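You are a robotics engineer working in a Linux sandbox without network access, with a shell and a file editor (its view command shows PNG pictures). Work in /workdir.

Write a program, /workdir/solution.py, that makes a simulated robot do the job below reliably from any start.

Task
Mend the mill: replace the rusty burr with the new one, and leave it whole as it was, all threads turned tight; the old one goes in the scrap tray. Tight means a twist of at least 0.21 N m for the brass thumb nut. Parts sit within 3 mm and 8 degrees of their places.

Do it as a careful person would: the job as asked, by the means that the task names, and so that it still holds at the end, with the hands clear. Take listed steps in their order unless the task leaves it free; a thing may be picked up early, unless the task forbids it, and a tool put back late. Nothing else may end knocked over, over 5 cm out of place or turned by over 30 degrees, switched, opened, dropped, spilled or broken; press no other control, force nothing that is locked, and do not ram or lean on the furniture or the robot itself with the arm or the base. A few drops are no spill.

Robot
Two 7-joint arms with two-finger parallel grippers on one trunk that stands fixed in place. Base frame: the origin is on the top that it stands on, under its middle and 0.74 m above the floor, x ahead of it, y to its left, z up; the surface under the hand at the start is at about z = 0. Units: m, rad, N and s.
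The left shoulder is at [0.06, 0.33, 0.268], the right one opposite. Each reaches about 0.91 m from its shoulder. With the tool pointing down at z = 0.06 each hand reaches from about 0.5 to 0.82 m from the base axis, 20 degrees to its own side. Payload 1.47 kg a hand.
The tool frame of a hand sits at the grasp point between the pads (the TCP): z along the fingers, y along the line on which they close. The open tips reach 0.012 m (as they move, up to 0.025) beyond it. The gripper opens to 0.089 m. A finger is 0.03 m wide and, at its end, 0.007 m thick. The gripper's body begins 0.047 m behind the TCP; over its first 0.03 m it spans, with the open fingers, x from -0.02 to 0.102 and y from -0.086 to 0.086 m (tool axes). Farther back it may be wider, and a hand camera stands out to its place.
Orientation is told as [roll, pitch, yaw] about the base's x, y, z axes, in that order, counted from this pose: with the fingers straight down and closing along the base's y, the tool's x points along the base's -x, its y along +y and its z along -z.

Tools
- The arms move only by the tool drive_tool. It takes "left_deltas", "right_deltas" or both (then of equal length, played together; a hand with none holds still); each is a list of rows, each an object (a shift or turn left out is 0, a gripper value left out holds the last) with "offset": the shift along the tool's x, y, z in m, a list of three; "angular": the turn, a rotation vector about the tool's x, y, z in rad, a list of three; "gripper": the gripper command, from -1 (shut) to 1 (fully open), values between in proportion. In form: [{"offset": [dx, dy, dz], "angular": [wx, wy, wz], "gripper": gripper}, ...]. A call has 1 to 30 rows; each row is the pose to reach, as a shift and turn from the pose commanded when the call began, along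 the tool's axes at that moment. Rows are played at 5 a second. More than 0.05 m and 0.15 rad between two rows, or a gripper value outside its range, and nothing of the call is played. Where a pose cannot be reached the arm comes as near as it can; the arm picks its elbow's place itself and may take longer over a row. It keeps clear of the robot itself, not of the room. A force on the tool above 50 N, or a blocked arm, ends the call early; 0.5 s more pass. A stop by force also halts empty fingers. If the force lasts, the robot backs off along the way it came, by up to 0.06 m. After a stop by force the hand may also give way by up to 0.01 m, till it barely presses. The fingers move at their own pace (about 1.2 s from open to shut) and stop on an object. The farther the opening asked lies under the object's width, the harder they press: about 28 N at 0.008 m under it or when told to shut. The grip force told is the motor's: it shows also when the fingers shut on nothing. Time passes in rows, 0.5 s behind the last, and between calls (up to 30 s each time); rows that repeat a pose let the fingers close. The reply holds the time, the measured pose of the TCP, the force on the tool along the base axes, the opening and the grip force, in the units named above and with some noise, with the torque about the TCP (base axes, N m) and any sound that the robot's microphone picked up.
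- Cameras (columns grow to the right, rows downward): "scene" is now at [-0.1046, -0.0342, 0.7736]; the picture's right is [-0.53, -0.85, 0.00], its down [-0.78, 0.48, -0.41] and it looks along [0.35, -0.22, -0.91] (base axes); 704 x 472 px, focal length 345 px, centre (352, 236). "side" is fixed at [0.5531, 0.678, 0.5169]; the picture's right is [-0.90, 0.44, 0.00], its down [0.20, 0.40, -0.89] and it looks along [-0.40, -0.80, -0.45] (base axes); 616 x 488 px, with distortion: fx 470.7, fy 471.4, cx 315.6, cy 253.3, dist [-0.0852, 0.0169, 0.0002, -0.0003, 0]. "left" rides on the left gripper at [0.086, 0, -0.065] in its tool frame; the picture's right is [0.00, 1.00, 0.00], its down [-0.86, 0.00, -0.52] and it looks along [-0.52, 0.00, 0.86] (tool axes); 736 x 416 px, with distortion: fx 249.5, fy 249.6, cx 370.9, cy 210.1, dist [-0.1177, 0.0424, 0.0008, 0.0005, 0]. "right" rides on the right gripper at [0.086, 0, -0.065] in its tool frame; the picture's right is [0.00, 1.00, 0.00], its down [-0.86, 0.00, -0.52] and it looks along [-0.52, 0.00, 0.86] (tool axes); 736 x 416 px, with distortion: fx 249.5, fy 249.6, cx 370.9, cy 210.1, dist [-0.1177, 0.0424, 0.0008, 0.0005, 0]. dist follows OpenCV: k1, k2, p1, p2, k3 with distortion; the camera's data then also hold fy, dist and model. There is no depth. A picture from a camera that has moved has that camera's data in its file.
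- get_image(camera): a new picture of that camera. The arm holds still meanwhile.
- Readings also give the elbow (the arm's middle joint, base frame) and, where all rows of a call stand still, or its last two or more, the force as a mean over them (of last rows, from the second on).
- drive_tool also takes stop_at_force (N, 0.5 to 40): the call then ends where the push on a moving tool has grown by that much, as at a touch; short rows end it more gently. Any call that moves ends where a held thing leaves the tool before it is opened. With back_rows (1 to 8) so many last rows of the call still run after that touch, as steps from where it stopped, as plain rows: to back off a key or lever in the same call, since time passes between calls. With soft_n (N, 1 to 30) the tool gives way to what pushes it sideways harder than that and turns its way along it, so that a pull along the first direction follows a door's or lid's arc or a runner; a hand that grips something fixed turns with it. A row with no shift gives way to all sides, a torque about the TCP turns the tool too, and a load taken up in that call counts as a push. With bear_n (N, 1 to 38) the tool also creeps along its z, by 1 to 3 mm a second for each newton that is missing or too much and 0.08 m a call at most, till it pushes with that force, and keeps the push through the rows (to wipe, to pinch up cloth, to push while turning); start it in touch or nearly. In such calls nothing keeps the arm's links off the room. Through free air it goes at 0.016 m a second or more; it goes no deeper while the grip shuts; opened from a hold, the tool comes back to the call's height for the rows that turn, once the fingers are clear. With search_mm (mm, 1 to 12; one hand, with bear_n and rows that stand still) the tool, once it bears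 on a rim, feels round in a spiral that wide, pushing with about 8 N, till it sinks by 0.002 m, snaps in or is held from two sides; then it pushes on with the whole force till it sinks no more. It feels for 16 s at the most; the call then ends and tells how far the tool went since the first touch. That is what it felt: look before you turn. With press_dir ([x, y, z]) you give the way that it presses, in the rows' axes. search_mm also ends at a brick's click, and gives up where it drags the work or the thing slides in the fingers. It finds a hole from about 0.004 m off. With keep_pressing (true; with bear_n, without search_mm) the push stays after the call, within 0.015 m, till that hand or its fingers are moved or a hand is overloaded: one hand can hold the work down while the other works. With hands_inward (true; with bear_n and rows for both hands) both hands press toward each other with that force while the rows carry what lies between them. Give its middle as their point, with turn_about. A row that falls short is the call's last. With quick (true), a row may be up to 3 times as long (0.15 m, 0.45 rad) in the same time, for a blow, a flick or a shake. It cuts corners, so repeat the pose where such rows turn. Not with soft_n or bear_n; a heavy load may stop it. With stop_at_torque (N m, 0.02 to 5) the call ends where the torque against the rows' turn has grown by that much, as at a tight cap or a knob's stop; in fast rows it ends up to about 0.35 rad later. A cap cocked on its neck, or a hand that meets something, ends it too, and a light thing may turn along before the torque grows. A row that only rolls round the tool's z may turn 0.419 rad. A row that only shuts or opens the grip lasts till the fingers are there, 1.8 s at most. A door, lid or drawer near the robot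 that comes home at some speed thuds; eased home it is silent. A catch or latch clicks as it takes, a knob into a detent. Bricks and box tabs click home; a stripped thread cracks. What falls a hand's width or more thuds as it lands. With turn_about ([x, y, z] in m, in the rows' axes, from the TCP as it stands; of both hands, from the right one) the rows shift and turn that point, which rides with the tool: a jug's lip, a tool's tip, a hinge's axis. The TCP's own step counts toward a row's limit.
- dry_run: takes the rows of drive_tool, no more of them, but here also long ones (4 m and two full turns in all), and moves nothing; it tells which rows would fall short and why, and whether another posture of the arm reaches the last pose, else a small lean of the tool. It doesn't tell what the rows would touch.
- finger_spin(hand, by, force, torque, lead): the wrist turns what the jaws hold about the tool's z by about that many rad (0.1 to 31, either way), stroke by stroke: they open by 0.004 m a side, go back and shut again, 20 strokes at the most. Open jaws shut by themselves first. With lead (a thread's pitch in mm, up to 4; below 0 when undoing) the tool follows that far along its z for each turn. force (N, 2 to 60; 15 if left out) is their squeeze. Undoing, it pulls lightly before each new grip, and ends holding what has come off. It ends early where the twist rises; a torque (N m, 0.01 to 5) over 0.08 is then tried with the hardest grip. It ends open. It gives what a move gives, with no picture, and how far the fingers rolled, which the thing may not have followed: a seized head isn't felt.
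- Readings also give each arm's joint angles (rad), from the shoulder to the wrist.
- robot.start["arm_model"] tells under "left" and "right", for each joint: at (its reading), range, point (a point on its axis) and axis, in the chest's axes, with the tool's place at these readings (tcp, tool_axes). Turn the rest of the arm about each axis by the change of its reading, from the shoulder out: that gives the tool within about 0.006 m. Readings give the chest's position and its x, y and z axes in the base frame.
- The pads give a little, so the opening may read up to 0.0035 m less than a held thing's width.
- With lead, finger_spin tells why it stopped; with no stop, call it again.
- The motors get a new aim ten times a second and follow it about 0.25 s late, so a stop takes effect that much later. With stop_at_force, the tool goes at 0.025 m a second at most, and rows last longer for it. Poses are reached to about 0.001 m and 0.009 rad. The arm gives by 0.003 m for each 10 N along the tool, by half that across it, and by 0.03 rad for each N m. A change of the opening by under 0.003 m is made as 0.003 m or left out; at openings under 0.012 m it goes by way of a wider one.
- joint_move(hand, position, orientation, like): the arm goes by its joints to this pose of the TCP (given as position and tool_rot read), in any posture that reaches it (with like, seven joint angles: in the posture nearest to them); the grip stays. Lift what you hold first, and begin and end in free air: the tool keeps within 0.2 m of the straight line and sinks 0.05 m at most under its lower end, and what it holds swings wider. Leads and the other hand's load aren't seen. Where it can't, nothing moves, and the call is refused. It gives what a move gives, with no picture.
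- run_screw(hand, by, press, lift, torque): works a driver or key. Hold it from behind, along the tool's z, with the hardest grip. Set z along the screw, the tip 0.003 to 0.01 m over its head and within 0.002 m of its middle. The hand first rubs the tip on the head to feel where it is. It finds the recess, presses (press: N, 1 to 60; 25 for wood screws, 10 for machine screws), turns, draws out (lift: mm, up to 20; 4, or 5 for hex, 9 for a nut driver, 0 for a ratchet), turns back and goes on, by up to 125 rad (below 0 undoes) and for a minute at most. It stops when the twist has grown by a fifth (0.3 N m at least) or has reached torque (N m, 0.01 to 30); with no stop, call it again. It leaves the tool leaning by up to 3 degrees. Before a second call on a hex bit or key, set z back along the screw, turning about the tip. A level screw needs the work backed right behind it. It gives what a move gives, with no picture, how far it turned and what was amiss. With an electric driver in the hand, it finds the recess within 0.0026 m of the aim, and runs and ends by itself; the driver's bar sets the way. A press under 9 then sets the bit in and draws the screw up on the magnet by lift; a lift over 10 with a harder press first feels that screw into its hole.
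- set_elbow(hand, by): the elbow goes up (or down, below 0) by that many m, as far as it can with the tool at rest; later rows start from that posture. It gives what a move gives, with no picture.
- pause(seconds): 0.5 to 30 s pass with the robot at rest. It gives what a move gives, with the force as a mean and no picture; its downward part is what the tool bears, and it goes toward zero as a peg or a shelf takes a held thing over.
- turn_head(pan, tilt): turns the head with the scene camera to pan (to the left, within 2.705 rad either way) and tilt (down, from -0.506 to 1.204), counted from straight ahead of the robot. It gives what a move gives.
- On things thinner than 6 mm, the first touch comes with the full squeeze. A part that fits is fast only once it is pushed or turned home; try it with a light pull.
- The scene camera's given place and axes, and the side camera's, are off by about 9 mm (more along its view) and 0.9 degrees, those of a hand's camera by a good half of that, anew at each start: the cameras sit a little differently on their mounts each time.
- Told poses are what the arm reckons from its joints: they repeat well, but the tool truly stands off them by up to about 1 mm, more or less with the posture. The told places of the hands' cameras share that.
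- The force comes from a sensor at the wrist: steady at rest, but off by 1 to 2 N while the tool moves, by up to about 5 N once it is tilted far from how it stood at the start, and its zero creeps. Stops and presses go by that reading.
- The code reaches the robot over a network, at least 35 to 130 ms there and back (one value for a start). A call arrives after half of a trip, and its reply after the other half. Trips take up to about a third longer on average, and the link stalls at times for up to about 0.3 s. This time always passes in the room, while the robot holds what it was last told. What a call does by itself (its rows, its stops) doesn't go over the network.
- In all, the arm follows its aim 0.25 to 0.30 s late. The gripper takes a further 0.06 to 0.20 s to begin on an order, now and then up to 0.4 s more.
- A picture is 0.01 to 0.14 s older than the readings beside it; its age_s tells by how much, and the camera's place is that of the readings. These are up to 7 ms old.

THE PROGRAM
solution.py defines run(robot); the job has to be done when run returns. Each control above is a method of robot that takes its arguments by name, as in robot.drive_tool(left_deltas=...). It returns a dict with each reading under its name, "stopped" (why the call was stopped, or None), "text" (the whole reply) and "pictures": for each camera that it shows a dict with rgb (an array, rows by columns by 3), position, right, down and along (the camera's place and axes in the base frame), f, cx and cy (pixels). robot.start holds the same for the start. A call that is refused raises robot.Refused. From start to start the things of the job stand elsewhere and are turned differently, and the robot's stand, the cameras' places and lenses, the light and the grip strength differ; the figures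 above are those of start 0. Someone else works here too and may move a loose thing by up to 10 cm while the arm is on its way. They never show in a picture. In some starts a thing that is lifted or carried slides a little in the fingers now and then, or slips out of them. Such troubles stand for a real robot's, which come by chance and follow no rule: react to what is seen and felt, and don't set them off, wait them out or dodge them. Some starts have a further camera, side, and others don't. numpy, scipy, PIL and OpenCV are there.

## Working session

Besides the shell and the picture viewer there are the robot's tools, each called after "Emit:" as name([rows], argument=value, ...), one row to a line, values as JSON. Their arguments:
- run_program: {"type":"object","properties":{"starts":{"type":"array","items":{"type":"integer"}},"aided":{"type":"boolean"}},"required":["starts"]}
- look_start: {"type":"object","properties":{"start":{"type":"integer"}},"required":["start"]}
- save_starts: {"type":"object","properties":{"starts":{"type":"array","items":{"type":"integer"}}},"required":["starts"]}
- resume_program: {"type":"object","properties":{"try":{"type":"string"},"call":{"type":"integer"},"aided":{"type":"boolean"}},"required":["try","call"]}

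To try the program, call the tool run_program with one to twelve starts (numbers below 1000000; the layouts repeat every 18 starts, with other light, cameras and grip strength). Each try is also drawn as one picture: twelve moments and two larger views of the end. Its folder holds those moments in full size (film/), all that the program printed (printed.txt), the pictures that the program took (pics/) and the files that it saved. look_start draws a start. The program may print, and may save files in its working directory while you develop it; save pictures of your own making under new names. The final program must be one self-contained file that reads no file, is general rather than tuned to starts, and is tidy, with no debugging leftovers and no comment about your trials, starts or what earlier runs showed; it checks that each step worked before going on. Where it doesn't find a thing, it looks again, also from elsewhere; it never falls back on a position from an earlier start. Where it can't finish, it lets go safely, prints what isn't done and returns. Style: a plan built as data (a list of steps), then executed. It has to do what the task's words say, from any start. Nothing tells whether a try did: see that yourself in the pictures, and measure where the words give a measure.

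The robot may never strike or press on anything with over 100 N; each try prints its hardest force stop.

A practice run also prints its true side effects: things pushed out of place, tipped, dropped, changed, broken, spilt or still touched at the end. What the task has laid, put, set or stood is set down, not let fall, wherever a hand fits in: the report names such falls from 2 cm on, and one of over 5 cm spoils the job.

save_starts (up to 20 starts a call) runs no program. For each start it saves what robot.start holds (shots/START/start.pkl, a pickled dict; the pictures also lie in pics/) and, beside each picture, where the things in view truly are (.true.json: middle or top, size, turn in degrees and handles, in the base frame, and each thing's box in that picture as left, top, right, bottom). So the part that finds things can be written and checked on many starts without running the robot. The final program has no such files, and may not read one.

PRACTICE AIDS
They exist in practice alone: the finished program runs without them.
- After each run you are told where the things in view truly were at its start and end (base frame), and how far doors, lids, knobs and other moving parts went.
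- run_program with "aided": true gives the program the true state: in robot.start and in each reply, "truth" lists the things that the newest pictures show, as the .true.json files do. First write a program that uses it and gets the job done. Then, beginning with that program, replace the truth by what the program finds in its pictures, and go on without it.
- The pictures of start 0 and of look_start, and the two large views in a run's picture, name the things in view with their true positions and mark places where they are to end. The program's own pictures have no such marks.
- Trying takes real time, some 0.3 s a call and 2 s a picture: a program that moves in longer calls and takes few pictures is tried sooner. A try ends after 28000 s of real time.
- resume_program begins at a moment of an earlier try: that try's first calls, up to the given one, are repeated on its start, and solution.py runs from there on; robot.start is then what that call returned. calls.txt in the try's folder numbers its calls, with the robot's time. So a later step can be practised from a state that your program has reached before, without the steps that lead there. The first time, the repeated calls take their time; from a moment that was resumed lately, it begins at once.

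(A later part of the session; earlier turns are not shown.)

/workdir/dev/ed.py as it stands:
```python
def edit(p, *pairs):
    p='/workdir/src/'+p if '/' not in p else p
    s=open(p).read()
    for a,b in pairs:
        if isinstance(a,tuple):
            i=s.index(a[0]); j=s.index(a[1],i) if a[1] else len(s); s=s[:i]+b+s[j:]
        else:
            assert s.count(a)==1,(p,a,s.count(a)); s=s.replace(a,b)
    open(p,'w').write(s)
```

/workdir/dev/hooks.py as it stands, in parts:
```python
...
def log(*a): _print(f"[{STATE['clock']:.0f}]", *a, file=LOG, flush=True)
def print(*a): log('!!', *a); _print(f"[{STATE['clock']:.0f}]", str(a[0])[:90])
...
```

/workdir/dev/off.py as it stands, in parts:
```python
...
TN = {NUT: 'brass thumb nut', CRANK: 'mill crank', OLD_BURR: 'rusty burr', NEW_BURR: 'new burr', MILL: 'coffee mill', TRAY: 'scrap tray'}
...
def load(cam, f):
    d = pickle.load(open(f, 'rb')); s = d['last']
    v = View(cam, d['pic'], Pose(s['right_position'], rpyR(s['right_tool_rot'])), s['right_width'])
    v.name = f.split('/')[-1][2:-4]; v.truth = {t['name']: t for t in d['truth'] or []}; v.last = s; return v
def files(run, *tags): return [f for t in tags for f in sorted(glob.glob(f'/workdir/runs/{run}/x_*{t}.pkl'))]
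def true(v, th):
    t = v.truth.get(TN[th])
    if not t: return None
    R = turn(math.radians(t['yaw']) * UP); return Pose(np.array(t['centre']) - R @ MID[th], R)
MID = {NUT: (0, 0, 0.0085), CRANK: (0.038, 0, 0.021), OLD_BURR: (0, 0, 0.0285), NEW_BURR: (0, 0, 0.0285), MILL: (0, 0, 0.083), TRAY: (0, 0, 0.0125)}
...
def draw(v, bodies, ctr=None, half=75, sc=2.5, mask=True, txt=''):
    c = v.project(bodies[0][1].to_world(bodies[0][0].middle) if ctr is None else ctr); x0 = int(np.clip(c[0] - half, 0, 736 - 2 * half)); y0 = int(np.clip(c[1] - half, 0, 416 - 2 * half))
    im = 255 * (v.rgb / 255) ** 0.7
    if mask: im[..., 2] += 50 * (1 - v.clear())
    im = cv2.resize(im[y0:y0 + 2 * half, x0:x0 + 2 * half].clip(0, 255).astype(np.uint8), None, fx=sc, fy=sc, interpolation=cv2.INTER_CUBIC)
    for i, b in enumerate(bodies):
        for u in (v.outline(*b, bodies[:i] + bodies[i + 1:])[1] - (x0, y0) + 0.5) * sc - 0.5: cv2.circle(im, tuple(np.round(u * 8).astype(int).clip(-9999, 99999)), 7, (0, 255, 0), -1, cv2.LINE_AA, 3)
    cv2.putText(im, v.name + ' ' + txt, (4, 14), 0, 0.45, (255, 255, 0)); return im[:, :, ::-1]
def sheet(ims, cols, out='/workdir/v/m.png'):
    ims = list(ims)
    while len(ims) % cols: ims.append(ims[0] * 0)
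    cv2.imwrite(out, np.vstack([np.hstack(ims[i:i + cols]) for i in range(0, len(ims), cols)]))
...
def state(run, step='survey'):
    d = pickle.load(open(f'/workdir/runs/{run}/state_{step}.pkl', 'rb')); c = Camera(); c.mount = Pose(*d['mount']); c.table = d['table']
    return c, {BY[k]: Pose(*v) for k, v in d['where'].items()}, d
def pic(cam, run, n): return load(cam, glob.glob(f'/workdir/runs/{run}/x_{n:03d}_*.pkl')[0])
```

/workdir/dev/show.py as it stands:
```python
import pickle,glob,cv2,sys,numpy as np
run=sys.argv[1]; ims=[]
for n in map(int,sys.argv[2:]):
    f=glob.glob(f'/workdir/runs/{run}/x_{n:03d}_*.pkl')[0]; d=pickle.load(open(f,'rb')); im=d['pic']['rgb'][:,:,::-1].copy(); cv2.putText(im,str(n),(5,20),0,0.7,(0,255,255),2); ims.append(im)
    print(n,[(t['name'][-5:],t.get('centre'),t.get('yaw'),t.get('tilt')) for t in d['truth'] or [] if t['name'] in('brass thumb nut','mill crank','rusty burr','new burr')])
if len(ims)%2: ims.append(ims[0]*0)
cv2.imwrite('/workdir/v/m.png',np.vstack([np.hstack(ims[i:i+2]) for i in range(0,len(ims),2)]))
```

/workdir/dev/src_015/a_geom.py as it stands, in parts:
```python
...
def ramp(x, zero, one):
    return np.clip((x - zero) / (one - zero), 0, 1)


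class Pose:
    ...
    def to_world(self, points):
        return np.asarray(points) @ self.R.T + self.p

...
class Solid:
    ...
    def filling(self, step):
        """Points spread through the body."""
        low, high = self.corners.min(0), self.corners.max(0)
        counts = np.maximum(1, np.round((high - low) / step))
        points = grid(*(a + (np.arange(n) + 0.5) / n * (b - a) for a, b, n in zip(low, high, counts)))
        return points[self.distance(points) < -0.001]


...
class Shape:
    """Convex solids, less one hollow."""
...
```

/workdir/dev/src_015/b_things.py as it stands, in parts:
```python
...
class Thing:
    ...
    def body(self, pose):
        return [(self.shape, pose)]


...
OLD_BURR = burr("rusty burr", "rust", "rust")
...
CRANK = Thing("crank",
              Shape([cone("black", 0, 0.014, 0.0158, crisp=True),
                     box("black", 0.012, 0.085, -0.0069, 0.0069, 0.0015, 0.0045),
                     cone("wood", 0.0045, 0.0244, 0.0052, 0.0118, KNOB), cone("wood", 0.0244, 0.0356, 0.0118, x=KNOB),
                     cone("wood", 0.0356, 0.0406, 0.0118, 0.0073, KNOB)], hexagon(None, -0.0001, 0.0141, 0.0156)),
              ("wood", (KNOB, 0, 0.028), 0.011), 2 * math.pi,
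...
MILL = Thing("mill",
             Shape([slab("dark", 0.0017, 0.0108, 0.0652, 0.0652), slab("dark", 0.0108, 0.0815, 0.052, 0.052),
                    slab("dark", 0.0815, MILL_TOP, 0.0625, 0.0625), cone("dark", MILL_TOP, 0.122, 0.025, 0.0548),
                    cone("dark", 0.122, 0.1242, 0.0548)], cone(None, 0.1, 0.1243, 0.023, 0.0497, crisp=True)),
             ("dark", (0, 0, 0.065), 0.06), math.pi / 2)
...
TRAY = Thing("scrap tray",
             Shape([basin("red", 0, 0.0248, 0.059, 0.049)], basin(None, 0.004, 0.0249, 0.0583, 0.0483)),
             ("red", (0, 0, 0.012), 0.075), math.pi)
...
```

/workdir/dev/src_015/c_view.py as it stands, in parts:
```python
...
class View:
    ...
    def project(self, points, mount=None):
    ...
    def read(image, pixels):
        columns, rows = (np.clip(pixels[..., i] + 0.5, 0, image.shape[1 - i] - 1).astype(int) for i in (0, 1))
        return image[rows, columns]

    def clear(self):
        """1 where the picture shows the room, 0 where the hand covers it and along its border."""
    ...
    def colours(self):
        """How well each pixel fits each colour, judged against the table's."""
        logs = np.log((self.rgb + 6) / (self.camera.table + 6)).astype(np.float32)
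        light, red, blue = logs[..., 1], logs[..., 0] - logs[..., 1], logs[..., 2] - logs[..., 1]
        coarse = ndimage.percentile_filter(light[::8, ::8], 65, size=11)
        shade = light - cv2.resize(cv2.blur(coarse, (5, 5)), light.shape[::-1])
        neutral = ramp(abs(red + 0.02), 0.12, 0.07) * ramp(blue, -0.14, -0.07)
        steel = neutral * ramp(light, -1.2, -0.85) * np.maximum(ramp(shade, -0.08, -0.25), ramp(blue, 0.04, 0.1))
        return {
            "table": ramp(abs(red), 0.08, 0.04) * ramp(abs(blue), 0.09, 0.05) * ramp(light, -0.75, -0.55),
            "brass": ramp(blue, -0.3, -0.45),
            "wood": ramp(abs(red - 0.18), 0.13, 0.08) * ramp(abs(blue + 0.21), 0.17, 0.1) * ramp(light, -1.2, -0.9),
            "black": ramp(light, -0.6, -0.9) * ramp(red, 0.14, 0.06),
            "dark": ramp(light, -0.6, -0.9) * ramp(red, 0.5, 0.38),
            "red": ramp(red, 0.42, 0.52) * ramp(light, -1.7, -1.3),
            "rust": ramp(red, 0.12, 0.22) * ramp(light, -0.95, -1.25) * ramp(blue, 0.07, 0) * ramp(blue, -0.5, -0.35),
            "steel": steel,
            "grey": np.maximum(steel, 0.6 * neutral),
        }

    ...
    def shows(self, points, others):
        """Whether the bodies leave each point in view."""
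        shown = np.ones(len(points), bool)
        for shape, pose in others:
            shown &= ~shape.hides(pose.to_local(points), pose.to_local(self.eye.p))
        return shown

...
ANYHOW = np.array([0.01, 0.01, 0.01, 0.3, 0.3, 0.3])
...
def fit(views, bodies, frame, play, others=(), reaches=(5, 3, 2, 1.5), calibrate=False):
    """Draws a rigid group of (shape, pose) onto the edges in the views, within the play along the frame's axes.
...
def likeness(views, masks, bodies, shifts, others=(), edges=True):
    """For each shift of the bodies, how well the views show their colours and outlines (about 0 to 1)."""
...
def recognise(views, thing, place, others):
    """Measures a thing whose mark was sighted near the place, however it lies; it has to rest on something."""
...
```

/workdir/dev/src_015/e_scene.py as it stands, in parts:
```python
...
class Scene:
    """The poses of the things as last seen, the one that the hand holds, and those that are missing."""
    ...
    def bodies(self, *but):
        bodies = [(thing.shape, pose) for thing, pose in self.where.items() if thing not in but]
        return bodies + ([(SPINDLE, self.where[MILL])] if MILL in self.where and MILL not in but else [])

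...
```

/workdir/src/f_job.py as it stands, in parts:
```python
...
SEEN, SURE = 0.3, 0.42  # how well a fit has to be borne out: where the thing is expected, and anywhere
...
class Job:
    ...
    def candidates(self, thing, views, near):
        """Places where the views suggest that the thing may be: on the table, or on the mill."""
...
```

```bash
cd /workdir && export OMP_NUM_THREADS=1; sed -n '/\*\* accident/,$p' runs/018_start207/log.txt | sed -n '14,30p' | cut -c1-170; sed -n '/\*\* accident/,$p' runs/018_start208/log.txt | sed -n '16,44p' | cut -c1-170;  sed -n '/\*\* accident/,$p' runs/018_start210/log.txt | grep -E 'pic|recog|track' | sed -n '1,40p' | cut -c1-100
```

```text
[367]   #206 views_from/13 p(334.7,-400.9,219.2) tw-1.61 ln(-0.00,0.00) F(0.0,0.2,0.1) Tz-0.01 w49.9 q3=-0.0 
[367]   #207 pic 36 views_from
[367]     recognise thumb nut (333,-401,4) y-2 t2 err(0.1,-0.3,-1.0,0.0,1.7) credit 0.70 1.7s
[373]   #209 set_jaws/1 p(334.6,-400.9,219.2) tw-1.60 ln(-0.00,0.00) F(-0.2,0.2,-0.1) Tz-0.01 w47.2 q3=-0.0 
[378]   #210 go/23 p(333.7,-400.4,158.4) tw1.27 ln(0.00,0.00) F(0.2,0.3,-0.1) Tz-0.01 w47.2 q3=-0.7 
[379]   #211 go/3 p(333.6,-400.4,150.3) tw1.52 ln(-0.00,0.00) F(0.1,0.4,0.1) Tz-0.02 w47.2 q3=-0.7 
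[379]   #212 pic 37 confirm
[379]     track thumb nut (333,-401,4) y-8 t0 err(-0.1,-0.1,-0.4,0.0,0.0) credit 0.66 0.1s
[383]   #213 touch/17 p(332.8,-400.7,69.9) tw1.52 ln(-0.00,0.00) F(0.1,0.2,0.0) Tz-0.01 w47.2 q3=-0.9 
[383]   #214 pic 38 confirm
[383]     track thumb nut (333,-402,4) y-3 t0 err(0.1,-0.7,-0.4,0.0,0.0) credit 0.59 0.1s
[386]   #215 touch/9 p(332.9,-401.7,48.2) tw1.53 ln(0.00,0.00) F(-0.4,0.6,1.3) Tz0.0 w47.2 q3=-0.9 S 7: the force on the tool changed by as much as was asked; 
[386] !! setback: the fingers met something on the way to the thumb nut
[387]   #216 set_jaws/1 p(332.8,-401.7,48.1) tw1.53 ln(0.00,0.00) F(0.1,0.3,-0.1) Tz-0.01 w65.1 q3=-0.9 
[390]   #217 touch/11 p(333.2,-401.7,98.6) tw1.53 ln(0.00,0.00) F(0.2,0.3,-0.2) Tz-0.01 w65.1 q3=-0.8 
[391]   #219 views_from/5 p(333.3,-400.4,224.3) tw1.59 ln(-0.00,0.00) F(-0.2,0.4,-0.1) Tz-0.01 w65.1 q3=-0.6 
[391]   #220 pic 39 views_from
[225]     recognise crank (297,-144,57) y-167 t104 err(0.5,-0.6,-0.4,-0.9,-0.5) credit 0.57 19.6s
[250]   #122 views_from/8 p(249.8,-145.8,237.7) tw0.79 ln(0.00,-0.00) F(-0.1,-0.4,0.4) Tz-0.01 w49.9 q3=0.1 
[250]   #123 pic 16 views_from
[252]   #125 views_from/7 p(250.1,-146.1,237.7) tw-0.01 ln(-0.00,0.01) F(-0.4,-0.2,0.1) Tz-0.02 w49.9 q3=0.2 
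[252]   #126 pic 17 views_from
[254]   #128 views_from/7 p(250.2,-146.1,238.0) tw-0.81 ln(-0.00,0.00) F(-0.1,-0.5,0.0) Tz0.0 w49.9 q3=0.4 
[254]   #129 pic 18 views_from
[254]     recognise crank (297,-144,56) y-167 t103 err(0.4,-0.5,-0.5,-1.0,-0.6) credit 0.58 20.4s
[276]   #131 set_jaws/1 p(250.1,-146.2,238.0) tw-0.80 ln(-0.00,0.00) F(0.0,-0.4,-0.1) Tz0.0 w49.9 q3=0.4 
[282]   #132 go/24 p(309.5,-151.9,196.4) tw2.21 ln(0.14,0.07) F(0.0,-0.3,0.4) Tz0.0 w49.9 q3=-0.3 
[283]   #133 go/3 p(314.3,-152.7,191.4) tw2.46 ln(0.15,0.07) F(0.1,-0.5,0.5) Tz-0.02 w49.9 q3=-0.4 
[283]   #134 pic 19 confirm
[283]     track crank (297,-145,56) y-167 t103 err(0.3,-0.8,-0.5,-1.1,-0.6) credit 0.53 0.2s
[287]   #135 touch/16 p(302.7,-146.7,112.5) tw2.43 ln(0.15,0.07) F(0.1,-0.3,0.4) Tz-0.01 w49.9 q3=-0.4 
[287]   #136 pic 20 confirm
[287]     track crank (297,-144,56) y-167 t103 err(0.4,-0.6,-0.5,-0.9,-0.6) credit 0.28 0.2s
[289]   #137 touch/9 p(303.0,-146.2,108.8) tw2.42 ln(0.15,0.07) F(-0.2,0.2,0.8) Tz0.0 w49.9 q3=-0.4 S 3: the force on the tool changed by as much as was asked; 
[289] !! setback: the fingers met something on the way to the crank
[290]   #138 set_jaws/1 p(303.0,-146.2,108.7) tw2.42 ln(0.15,0.07) F(-0.1,0.0,0.4) Tz-0.01 w68.1 q3=-0.4 
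[293]   #139 touch/10 p(302.9,-146.7,158.8) tw2.43 ln(0.15,0.06) F(0.0,-0.3,0.0) Tz-0.02 w68.1 q3=-0.4 
[295]   #141 views_from/9 p(296.5,-145.0,276.6) tw1.59 ln(0.00,-0.00) F(-0.2,-0.1,0.3) Tz0.0 w68.1 q3=-0.0 
[295]   #142 pic 21 views_from
[299]   #144 views_from/13 p(296.9,-145.0,276.5) tw-0.00 ln(-0.00,-0.00) F(0.1,0.1,-0.1) Tz0.0 w68.1 q3=0.2 
[299]   #145 pic 22 views_from
[302]   #147 views_from/13 p(296.9,-144.7,276.6) tw-1.61 ln(-0.00,-0.00) F(0.0,0.0,0.2) Tz-0.01 w68.1 q3=0.5 
[302]   #148 pic 23 views_from
[302]     recognise crank (185,-181,97) y20 t23 err(-50.9,-16.3,31.6,-167.4,-80.7) credit 0.20 15.7s
[302]     recognise crank (297,-146,57) y-173 t104 err(0.7,-0.2,-0.1,0.4,-0.3) credit 0.61 15.9s
[335]   #150 views_from/8 p(250.9,-145.6,237.7) tw-0.80 ln(-0.00,-0.00) F(0.2,-0.2,0.0) Tz-0.01 w68.1 q3=0.4 
[240]   #130 pic 17 views_from
[240]     recognise rusty burr (159,83,57) y87 t162 err(52.1,-37.5,15.6,-22.6,61.2) credit 0.28 0.7s
[240]     recognise rusty burr (187,45,77) y12 t69 err(93.5,-51.1,73.2,22.5,-31.6) credit 0.17 2.1s
[240]     recognise rusty burr (155,8,159) y48 t110 err(57.3,-128.0,135.3,-2.4,9.0) credit 0.29 2.3s
[249]   #135 pic 18 views_from
[252]   #138 pic 19 views_from
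[255]   #141 pic 20 views_from
[255]     recognise rusty burr (169,15,161) y101 t109 err(82.4,-104.3,137.5,-9.2,7.7) credit 0.05 9.
[267]   #144 pic 21 views_from
[270]   #147 pic 22 views_from
[273]   #150 pic 23 views_from
[273]     recognise rusty burr (206,50,9) y-21 t34 err(78.9,-57.1,18.6,-11.4,-67.5) credit 0.02 2.6s
[278]   #153 pic 24 views_from
[281]   #156 pic 25 views_from
[284]   #159 pic 26 views_from
[284]     recognise rusty burr (139,107,17) y85 t101 err(-1.3,0.4,-1.8,-24.9,-0.4) credit 0.27 1.6s
[284]     recognise rusty burr (310,-83,23) y-15 t92 err(190.8,-224.6,8.3,-4.6,-9.0) credit 0.22 1.8
[284]     recognise rusty burr (346,-165,31) y83 t113 err(253.5,-296.0,6.4,-27.2,11.7) credit 0.20 1
[294]   #162 pic 27 views_from
[298]   #165 pic 28 views_from
[301]   #168 pic 29 views_from
[301]     recognise rusty burr (140,107,19) y87 t99 err(-0.2,0.4,0.3,-23.3,-1.6) credit 0.33 2.4s
[307]   #172 pic 30 confirm
[307]     track rusty burr (138,107,21) y87 t99 err(-1.6,0.4,2.3,-23.0,-1.6) credit 0.28 0.2s
[310]   #176 pic 31 views_from
[314]   #179 pic 32 views_from
[317]   #182 pic 33 views_from
[317]     recognise rusty burr (174,66,102) y-101 t107 err(81.1,-29.6,80.1,29.1,5.8) credit 0.15 6.0
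[317]     recognise rusty burr (247,132,111) y-115 t123 err(115.8,2.2,81.5,15.2,22.4) credit 0.09 6.
[317]     recognise rusty burr (174,66,102) y-68 t107 err(81.1,-29.6,80.0,2.1,5.8) credit 0.16 6.9s
[340]   #185 pic 34 views_from
[343]   #188 pic 35 views_from
[347]   #191 pic 36 views_from
[347]     recognise rusty burr (185,93,105) y25 t105 err(80.0,-47.6,83.9,-25.4,4.3) credit 0.10 7.8s
[356]   #194 pic 37 views_from
[359]   #197 pic 38 views_from
[363]   #200 pic 39 views_from
[363]     recognise rusty burr (182,80,126) y-93 t121 err(87.6,-17.4,97.1,-22.6,19.7) credit 0.10 8.
[372]   #203 pic 40 views_from
[376]   #206 pic 41 views_from
```

```bash
cd /workdir && export OMP_NUM_THREADS=1; python3 dev/show.py 018_start210 27 28 29 30; cp v/m.png v/m1.png; python3 dev/show.py 018_start207 37 38; cp v/m.png v/m2.png;  python3 dev/show.py 018_start208 17 19; python3 -c "
import cv2,numpy as np
cv2.imwrite('/workdir/v/m.png',np.vstack([cv2.imread('/workdir/v/'+n) for n in ('m1.png','m2.png','m.png')]))"
```

```text
27 [(' burr', [0.387, 0.093, 0.029], -99.0, 0), ('crank', [0.489, -0.277, 0.021], -88.0, 0), ('b nut', [0.51, -0.062, 0.009], 78.0, 0), (' burr', [0.113, 0.114, 0.014], -130.0, 101)]
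28 [(' burr', [0.387, 0.093, 0.029], -99.0, 0), ('crank', [0.489, -0.277, 0.021], -88.0, 0), ('b nut', [0.51, -0.062, 0.009], 78.0, 0), (' burr', [0.113, 0.114, 0.014], -130.0, 101)]
29 [(' burr', [0.387, 0.093, 0.029], -99.0, 0), ('crank', [0.489, -0.277, 0.021], -88.0, 0), ('b nut', [0.51, -0.062, 0.009], 78.0, 0), (' burr', [0.113, 0.114, 0.014], -130.0, 101)]
30 [(' burr', [0.387, 0.093, 0.029], -99.0, 0), ('crank', [0.489, -0.277, 0.021], -88.0, 0), ('b nut', [0.51, -0.062, 0.009], 78.0, 0), (' burr', [0.113, 0.114, 0.014], -130.0, 101)]
37 [(' burr', [0.219, -0.237, 0.123], 120.0, 0), ('crank', [0.239, -0.271, 0.158], -60.0, 6), ('b nut', [0.333, -0.401, 0.013], 54.0, 0), (' burr', [0.33, -0.452, 0.033], -104.0, 0)]
38 [(' burr', [0.219, -0.237, 0.123], 120.0, 0), ('crank', [0.239, -0.271, 0.158], -60.0, 6), ('b nut', [0.333, -0.401, 0.013], 54.0, 0), (' burr', [0.33, -0.452, 0.033], -104.0, 0)]
17 [(' burr', [0.297, -0.397, 0.029], -163.0, 0), ('crank', [0.267, -0.144, 0.089], -166.0, 104), ('b nut', [0.27, 0.12, 0.009], 86.0, 0), (' burr', [0.22, -0.151, 0.123], -84.0, 0)]
19 [(' burr', [0.297, -0.397, 0.029], -163.0, 0), ('crank', [0.267, -0.144, 0.089], -166.0, 104), ('b nut', [0.27, 0.12, 0.009], 86.0, 0), (' burr', [0.22, -0.151, 0.123], -84.0, 0)]
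```

View /workdir/v/m.png

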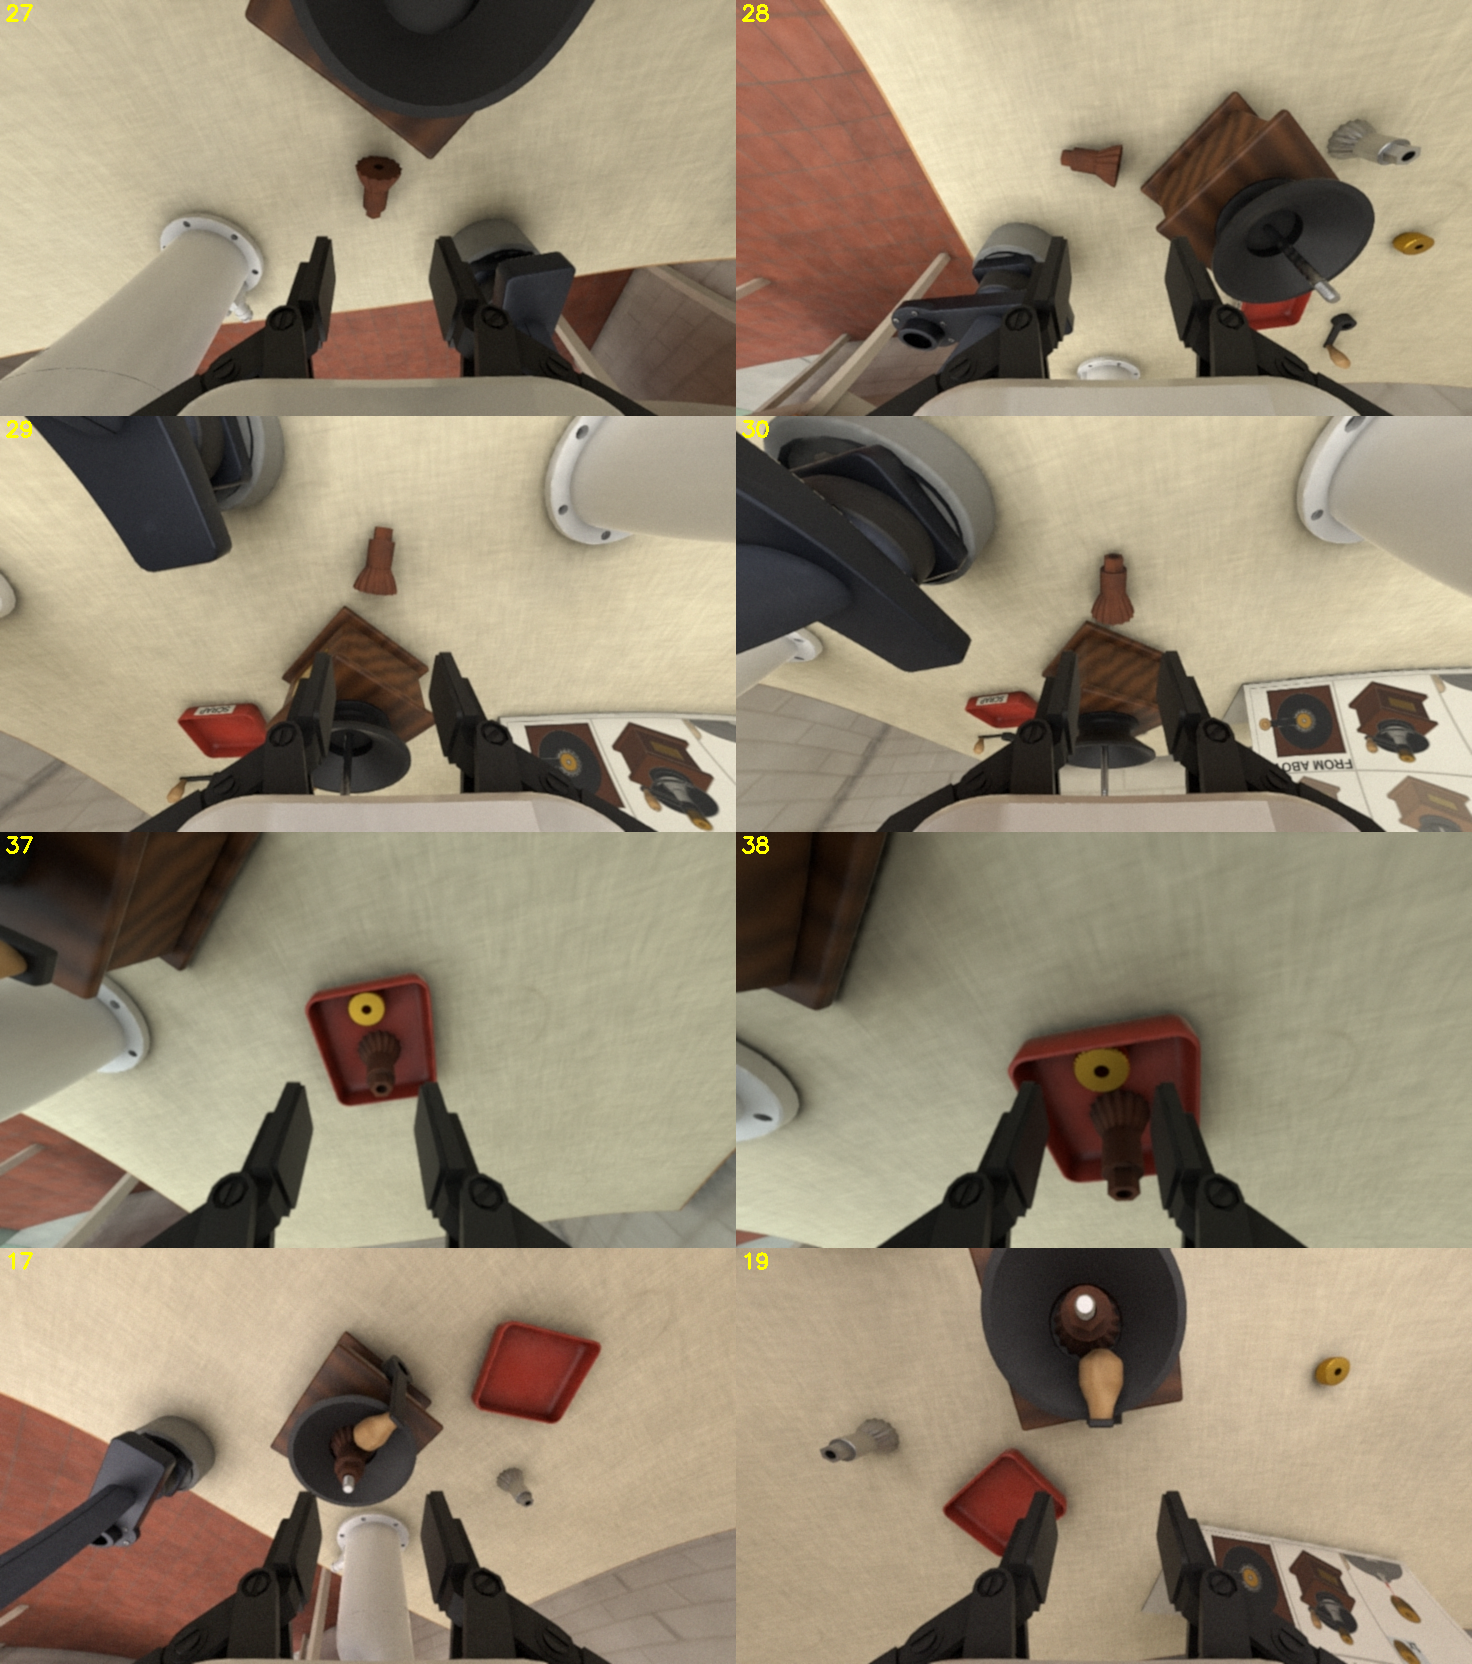

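```bash
cd /workdir && export OMP_NUM_THREADS=1; sed -n '40,60p' dev/off.py; cat > dev/t18.py <<'EOF'
exec(open('/workdir/dev/off.py').read())
run='018_start210'; cam,sc=state(run,'lay_aside')[:2]
vs=[pic(cam,run,n) for n in (27,28,29)]
others=sc.bodies(OLD_BURR)
pose,cr=recognise(vs,OLD_BURR,np.array([0.125,0.11,0.016]),others)
print(cr, fit(vs,OLD_BURR.body(pose),pose,ANYHOW,others)[1], likeness(vs,[v.clear() for v in vs],OLD_BURR.body(pose),np.zeros((1,3)),others,edges=False))
ims=[]
for v in vs:
    pts=pose.to_world(OLD_BURR.shape.filling['rust']); px=v.project(pts); rgb=v.read(v.rgb,px)
    logs=np.log((rgb+6)/(cam.table+6)); l=logs[:,1]; r=logs[:,0]-l; b=logs[:,2]-l
    print(v.name,'light',np.percentile(l,[10,50,90]).round(2).tolist(),'red',np.percentile(r,[10,50,90]).round(2).tolist(),'blue',np.percentile(b,[10,50,90]).round(2).tolist(), v.read(v.colours['rust'],px).mean(), cam.table)
    ims.append(draw(v,OLD_BURR.body(pose),half=50,sc=4))
sheet(ims,3)
EOF
python3 dev/t18.py; grep -E 'recog|track new' runs/018_start205/log.txt | cut -c1-120
```

```text
    d = pickle.load(open(f'/workdir/runs/{run}/state_{step}.pkl', 'rb')); c = Camera(); c.mount = Pose(*d['mount']); c.table = d['table']
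    return c, {BY[k]: Pose(*v) for k, v in d['where'].items()}, d
def pic(cam, run, n): return load(cam, glob.glob(f'/workdir/runs/{run}/x_{n:03d}_*.pkl')[0])
[38]     recognise scrap tray (342,-491,0) y90 t0 err(2.0,-0.6,-0.5,0.0,0.0) credit 0.73 0.6s
[38]     recognise new burr (370,-340,1) y15 t0 err(1.6,0.6,0.2,-0.3,0.1) credit 0.65 2.9s
[245]     track new burr (369,-341,0) y13 t0 err(1.1,0.3,-0.5,-1.6,0.0) credit 0.70 0.2s
[249]     track new burr (369,-340,0) y15 t0 err(0.6,0.5,-0.5,-0.4,0.0) credit 0.66 0.2s
[255]     track new burr (368,-341,30) y14 t0 err(0.3,0.3,-0.1,0.5,0.3) credit 0.53 0.2s
[255]     track new burr (368,-341,30) y14 t0 err(0.5,0.3,-0.1,0.5,0.1) credit 0.52 0.1s
[262]     track new burr (370,-340,0) y10 t0 err(0.6,0.6,-0.5,-1.0,0.0) credit 0.73 0.2s
[311]     recognise new burr (359,-322,21) y37 t100 err(1.3,-0.0,1.5,-0.1,-0.7) credit 0.65 2.4s
[324]     recognise new burr (359,-321,20) y37 t100 err(1.3,0.2,1.0,-0.2,-0.6) credit 0.59 3.0s
[332]     track new burr (360,-323,21) y37 t100 err(2.0,-1.5,1.8,-0.4,-0.6) credit 0.62 0.1s
[336]     track new burr (360,-324,21) y37 t100 err(2.5,-2.0,1.8,-0.2,-0.6) credit 0.53 0.2s
[342]     track new burr (360,-323,52) y38 t103 err(2.2,-1.4,2.6,0.2,2.5) credit 0.59 0.1s
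[354]     track new burr (391,-360,0) y-68 t0 err(1.9,1.1,-0.5,-2.0,0.0) credit 0.72 0.2s
[364]     track new burr (390,-361,0) y-66 t0 err(1.0,0.4,-0.5,-0.3,0.0) credit 0.73 0.1s
[368]     track new burr (390,-361,0) y-66 t0 err(0.7,0.4,-0.5,-0.1,0.0) credit 0.71 0.2s
[378]     track new burr (308,-102,177) y-15 t0 err(0.5,1.1,0.7,-0.2,0.2) credit 0.52 0.1s
[378]     track new burr (309,-102,177) y-14 t0 err(0.7,1.3,0.8,0.6,0.2) credit 0.52 0.1s
[390]     track new burr (309,-104,95) y-20 t0 err(0.2,0.5,0.4,-0.6,0.0) credit 0.50 0.1sTraceback (most recent call last):
  File "/workdir/dev/t18.py", line 4, in <module>
    others=sc.bodies(OLD_BURR)
           ^^^^^^^^^
AttributeError: 'dict' object has no attribute 'bodies'
```

View /workdir/v/m.png

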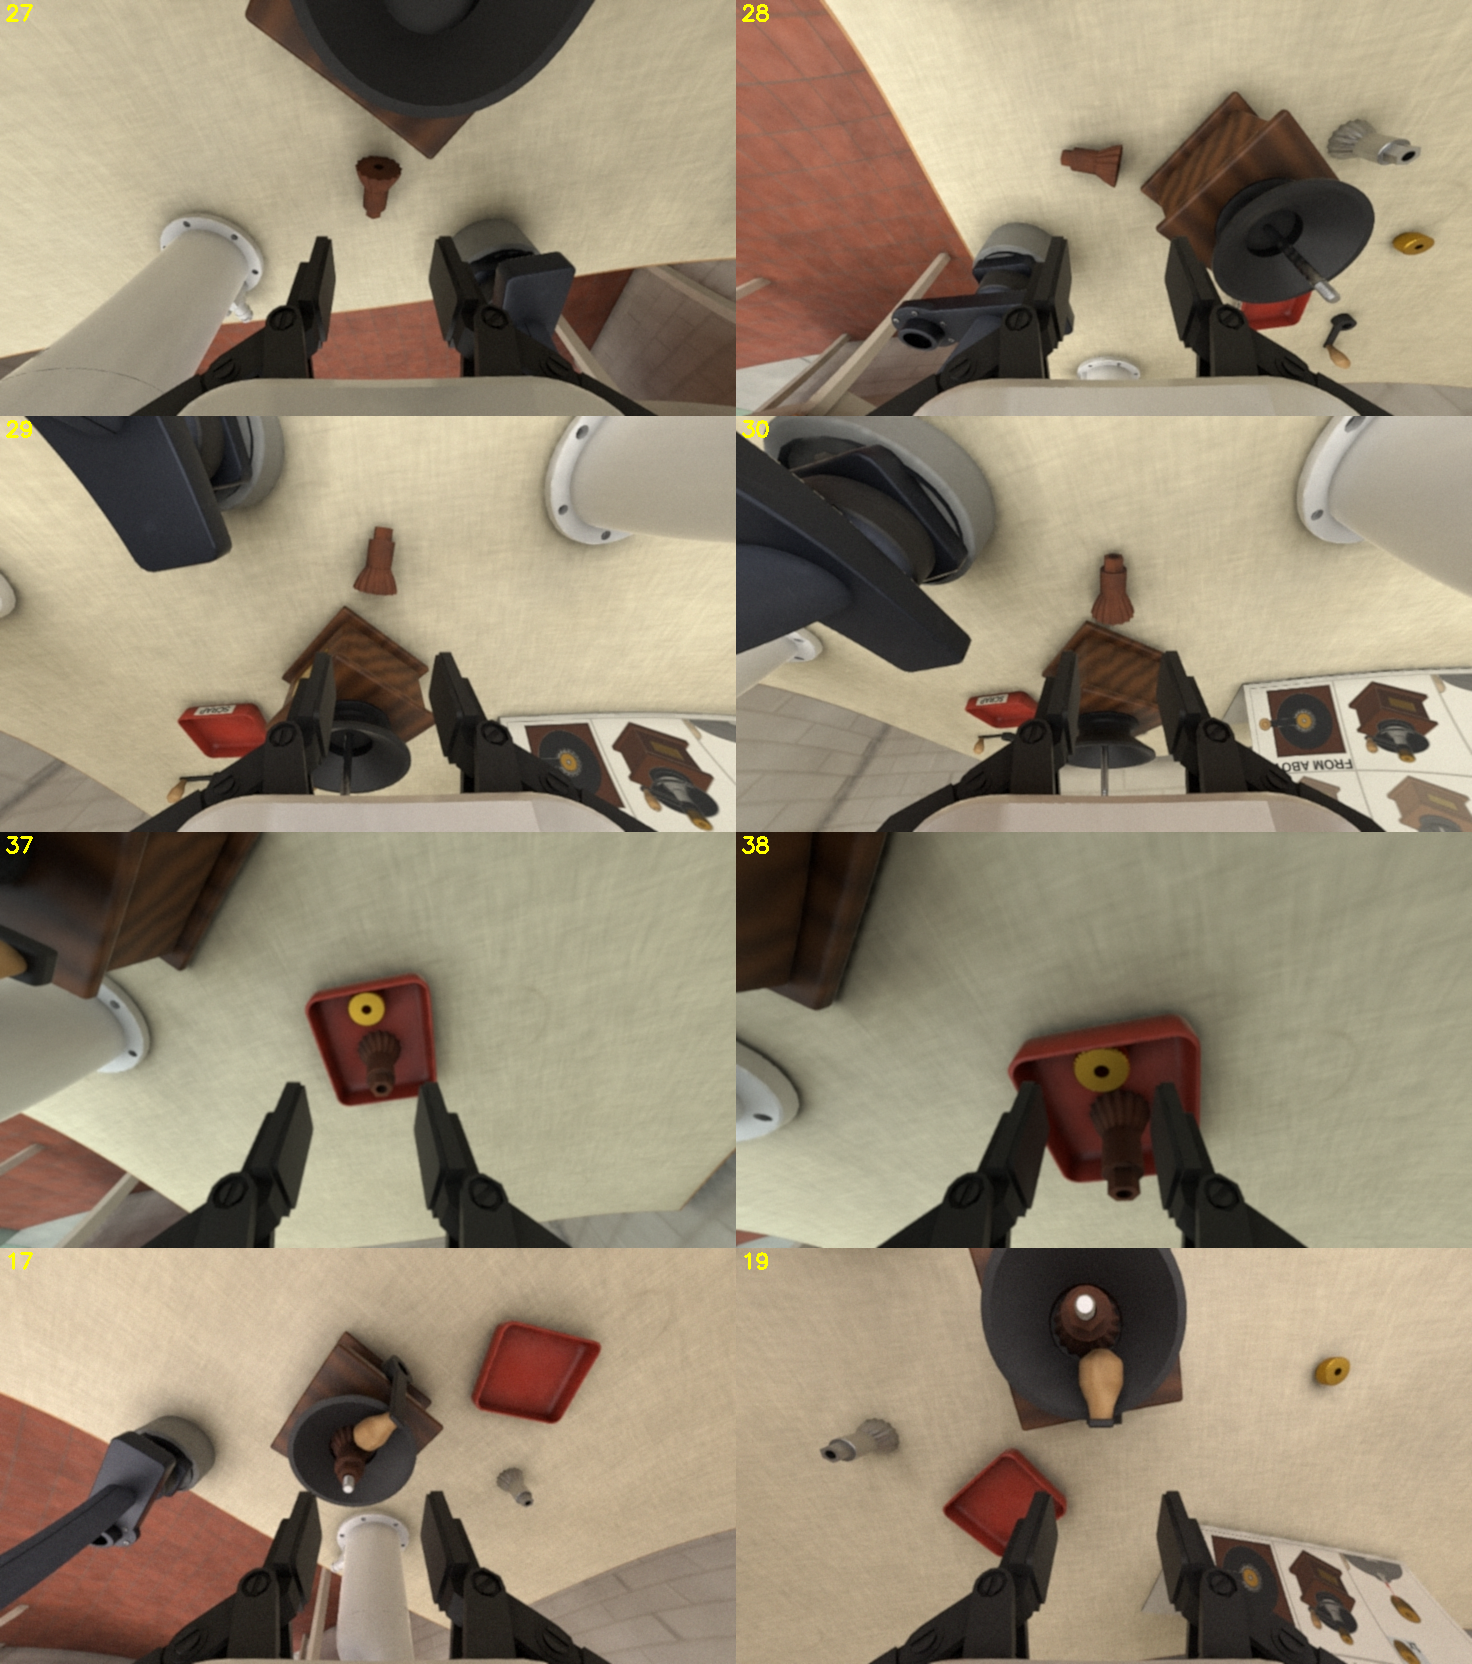

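```bash
cd /workdir && export OMP_NUM_THREADS=1; cat >> dev/off.py <<'EOF'
def scene_of(run, step):
    cam, where, d = state(run, step); sc = Scene(); sc.where = where; sc.table.rooms = d['rooms']; sc.wall = 0.72; return cam, sc
EOF
sed -i "s/cam,sc=state(run,'lay_aside')\[:2\]/cam,sc=scene_of(run,'lay_aside')/" dev/t18.py; python3 dev/t18.py
```

```text
0.33387817075932835 0.6687723221153052 [0.3]
027_views_from light [-1.72, -1.11, -1.01] red [0.35, 0.39, 0.47] blue [-0.27, -0.12, -0.08] 0.6219543 [187.  174.2 143.7]
028_views_from light [-1.15, -0.97, -0.9] red [0.34, 0.37, 0.4] blue [-0.14, -0.11, -0.07] 0.22248347 [187.  174.2 143.7]
029_views_from light [-1.05, -0.94, -0.89] red [0.34, 0.38, 0.4] blue [-0.13, -0.11, -0.07] 0.09519384 [187.  174.2 143.7]
```

```bash
cd /workdir && export OMP_NUM_THREADS=1; cat > dev/t19.py <<'EOF'
exec(open('/workdir/dev/off.py').read())
np.set_printoptions(precision=2)
acc={}
for r in sorted(glob.glob('/workdir/runs/015_start*')):
    run=r.split('/')[-1]; cam,sc=scene_of(run,'survey')
    for f in files(run,'confirm','set_down')[::2]:
        v=load(cam,f); mask=v.clear()
        bodies={th:true(v,th) for th in TN if true(v,th) is not None and v.truth[TN[th]]['tilt']<8}
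        for th,col in ((OLD_BURR,'rust'),(CRANK,'wood'),(TRAY,'red'),(MILL,'dark')):
            if th not in bodies: continue
            pts=bodies[th].to_world(np.array(th.shape.filling[col]))
            if th is MILL: pts=pts[pts[:,2]<0.07]
            oth=[(t.shape,p) for t,p in bodies.items() if t is not th]+([(Shape(MILL.shape.solids[3:]),bodies[MILL])] if th is MILL else [])
            px=v.project(pts); ok=(v.read(mask,px)>0)&v.shows(pts,oth)
            if ok.sum()<20: continue
            logs=np.log((v.read(v.rgb,px[ok])+6)/(cam.table+6)); l=logs[:,1]
            key=th.name+(' high' if th is OLD_BURR and bodies[th].p[2]>0.05 else '')
            acc.setdefault(key,[]).append(np.median(np.column_stack([l,logs[:,0]-l,logs[:,2]-l]),0))
for k,a in acc.items(): print(k,len(a),'light/red/blue pct 2,25,50,75,98:'); print(np.percentile(a,[2,25,50,75,98],axis=0).T)
EOF
python3 dev/t19.py
```

```text
rusty burr high 73 light/red/blue pct 2,25,50,75,98:
[[-2.05 -1.69 -1.61 -1.52 -1.4 ]
 [ 0.24  0.28  0.31  0.4   0.42]
 [-0.23 -0.19 -0.05 -0.01  0.04]]
crank 112 light/red/blue pct 2,25,50,75,98:
[[-0.74 -0.57 -0.48 -0.39 -0.25]
 [ 0.16  0.18  0.19  0.19  0.21]
 [-0.29 -0.24 -0.22 -0.2  -0.19]]
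scrap tray 100 light/red/blue pct 2,25,50,75,98:
[[-1.58 -1.39 -1.28 -1.12 -0.92]
 [ 0.56  0.67  0.77  0.81  0.86]
 [-0.06 -0.04 -0.02  0.03  0.07]]
mill 138 light/red/blue pct 2,25,50,75,98:
[[-1.53 -1.39 -1.27 -1.11 -0.97]
 [ 0.17  0.19  0.22  0.29  0.32]
 [-0.23 -0.19 -0.04 -0.01  0.01]]
rusty burr 59 light/red/blue pct 2,25,50,75,98:
[[-1.93 -1.69 -1.63 -1.53 -1.39]
 [ 0.39  0.41  0.45  0.47  0.55]
 [-0.19 -0.14 -0.12 -0.09 -0.08]]
```

```bash
cd /workdir && export OMP_NUM_THREADS=1; python3 - <<'EOF'
import sys; sys.path.insert(0,'dev')
from ed import edit
edit('c_view.py',
 ('''        return {
            "table"''','''        brown = ramp(light, -0.5, -0.7) * ramp(red, 0.7, 0.58) * ramp(blue, 0.1, 0.03) * ramp(blue, -0.5, -0.35)
        return {
            "table"'''),
 (('''            "rust": ramp''','''            "steel": steel'''),'''            "rust": brown * ramp(red - 0.1 * light, 0.3, 0.43),
'''))
EOF
cat > dev/t20.py <<'EOF'
exec(open('/workdir/dev/off.py').read())
def test(run, step, th, groups, near=None):
    cam,sc=scene_of(run,step); job=Job.__new__(Job); job.scene=sc; sc.where.pop(th,None)
    for g in groups:
        vs=[pic(cam,run,n) for n in g]; t=next((v.truth[TN[th]] for v in vs if TN[th] in v.truth),None)
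        print(run,g,t and (t['centre'],t['tilt']))
        for p in job.candidates(th,vs,near):
            t0=time.time(); pose,cr=recognise(vs,th,p,sc.bodies(th)); print('   ',p*1000,'->',pose.to_world(MID[th])*1000,round(math.degrees(pose.tilt)),round(cr,2),f'{time.time()-t0:.0f}s')
            if cr>SURE: break
if __name__=='__main__':
    test('018_start210','lay_aside',OLD_BURR,[(17,),(18,19,20),(21,22,23),(24,25,26),(31,32,33),(34,35,36)],np.array([0.3,-0.1,0]))
EOF
python3 dev/t20.py
```

```text
018_start210 (17,) ([0.113, 0.114, 0.014], 101)
    [175.  75.  16.] -> [165.1  76.5  29.6] 162 0.29 1s
    [135. 105.  16.] -> [110.2 114.6  18.6] 107 0.56 1s
018_start210 (18, 19, 20) ([0.113, 0.114, 0.014], 101)
    [130. 115.  16.] -> [112.7 114.2  14.1] 101 0.63 1s
018_start210 (21, 22, 23) ([0.113, 0.114, 0.014], 101)
    [125. 110.  16.] -> [112.7 114.2  14. ] 101 0.63 2s
018_start210 (24, 25, 26) ([0.113, 0.114, 0.014], 101)
    [125. 110.  16.] -> [111.6 114.4  12.1] 101 0.49 4s
018_start210 (31, 32, 33) ([0.113, 0.114, 0.014], 101)
    [130. 110.  16.] -> [112.4 114.2  14.1] 101 0.62 2s
018_start210 (34, 35, 36) ([0.113, 0.114, 0.014], 101)
    [125. 110.  16.] -> [112.5 114.3  13.5] 101 0.59 2s
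```

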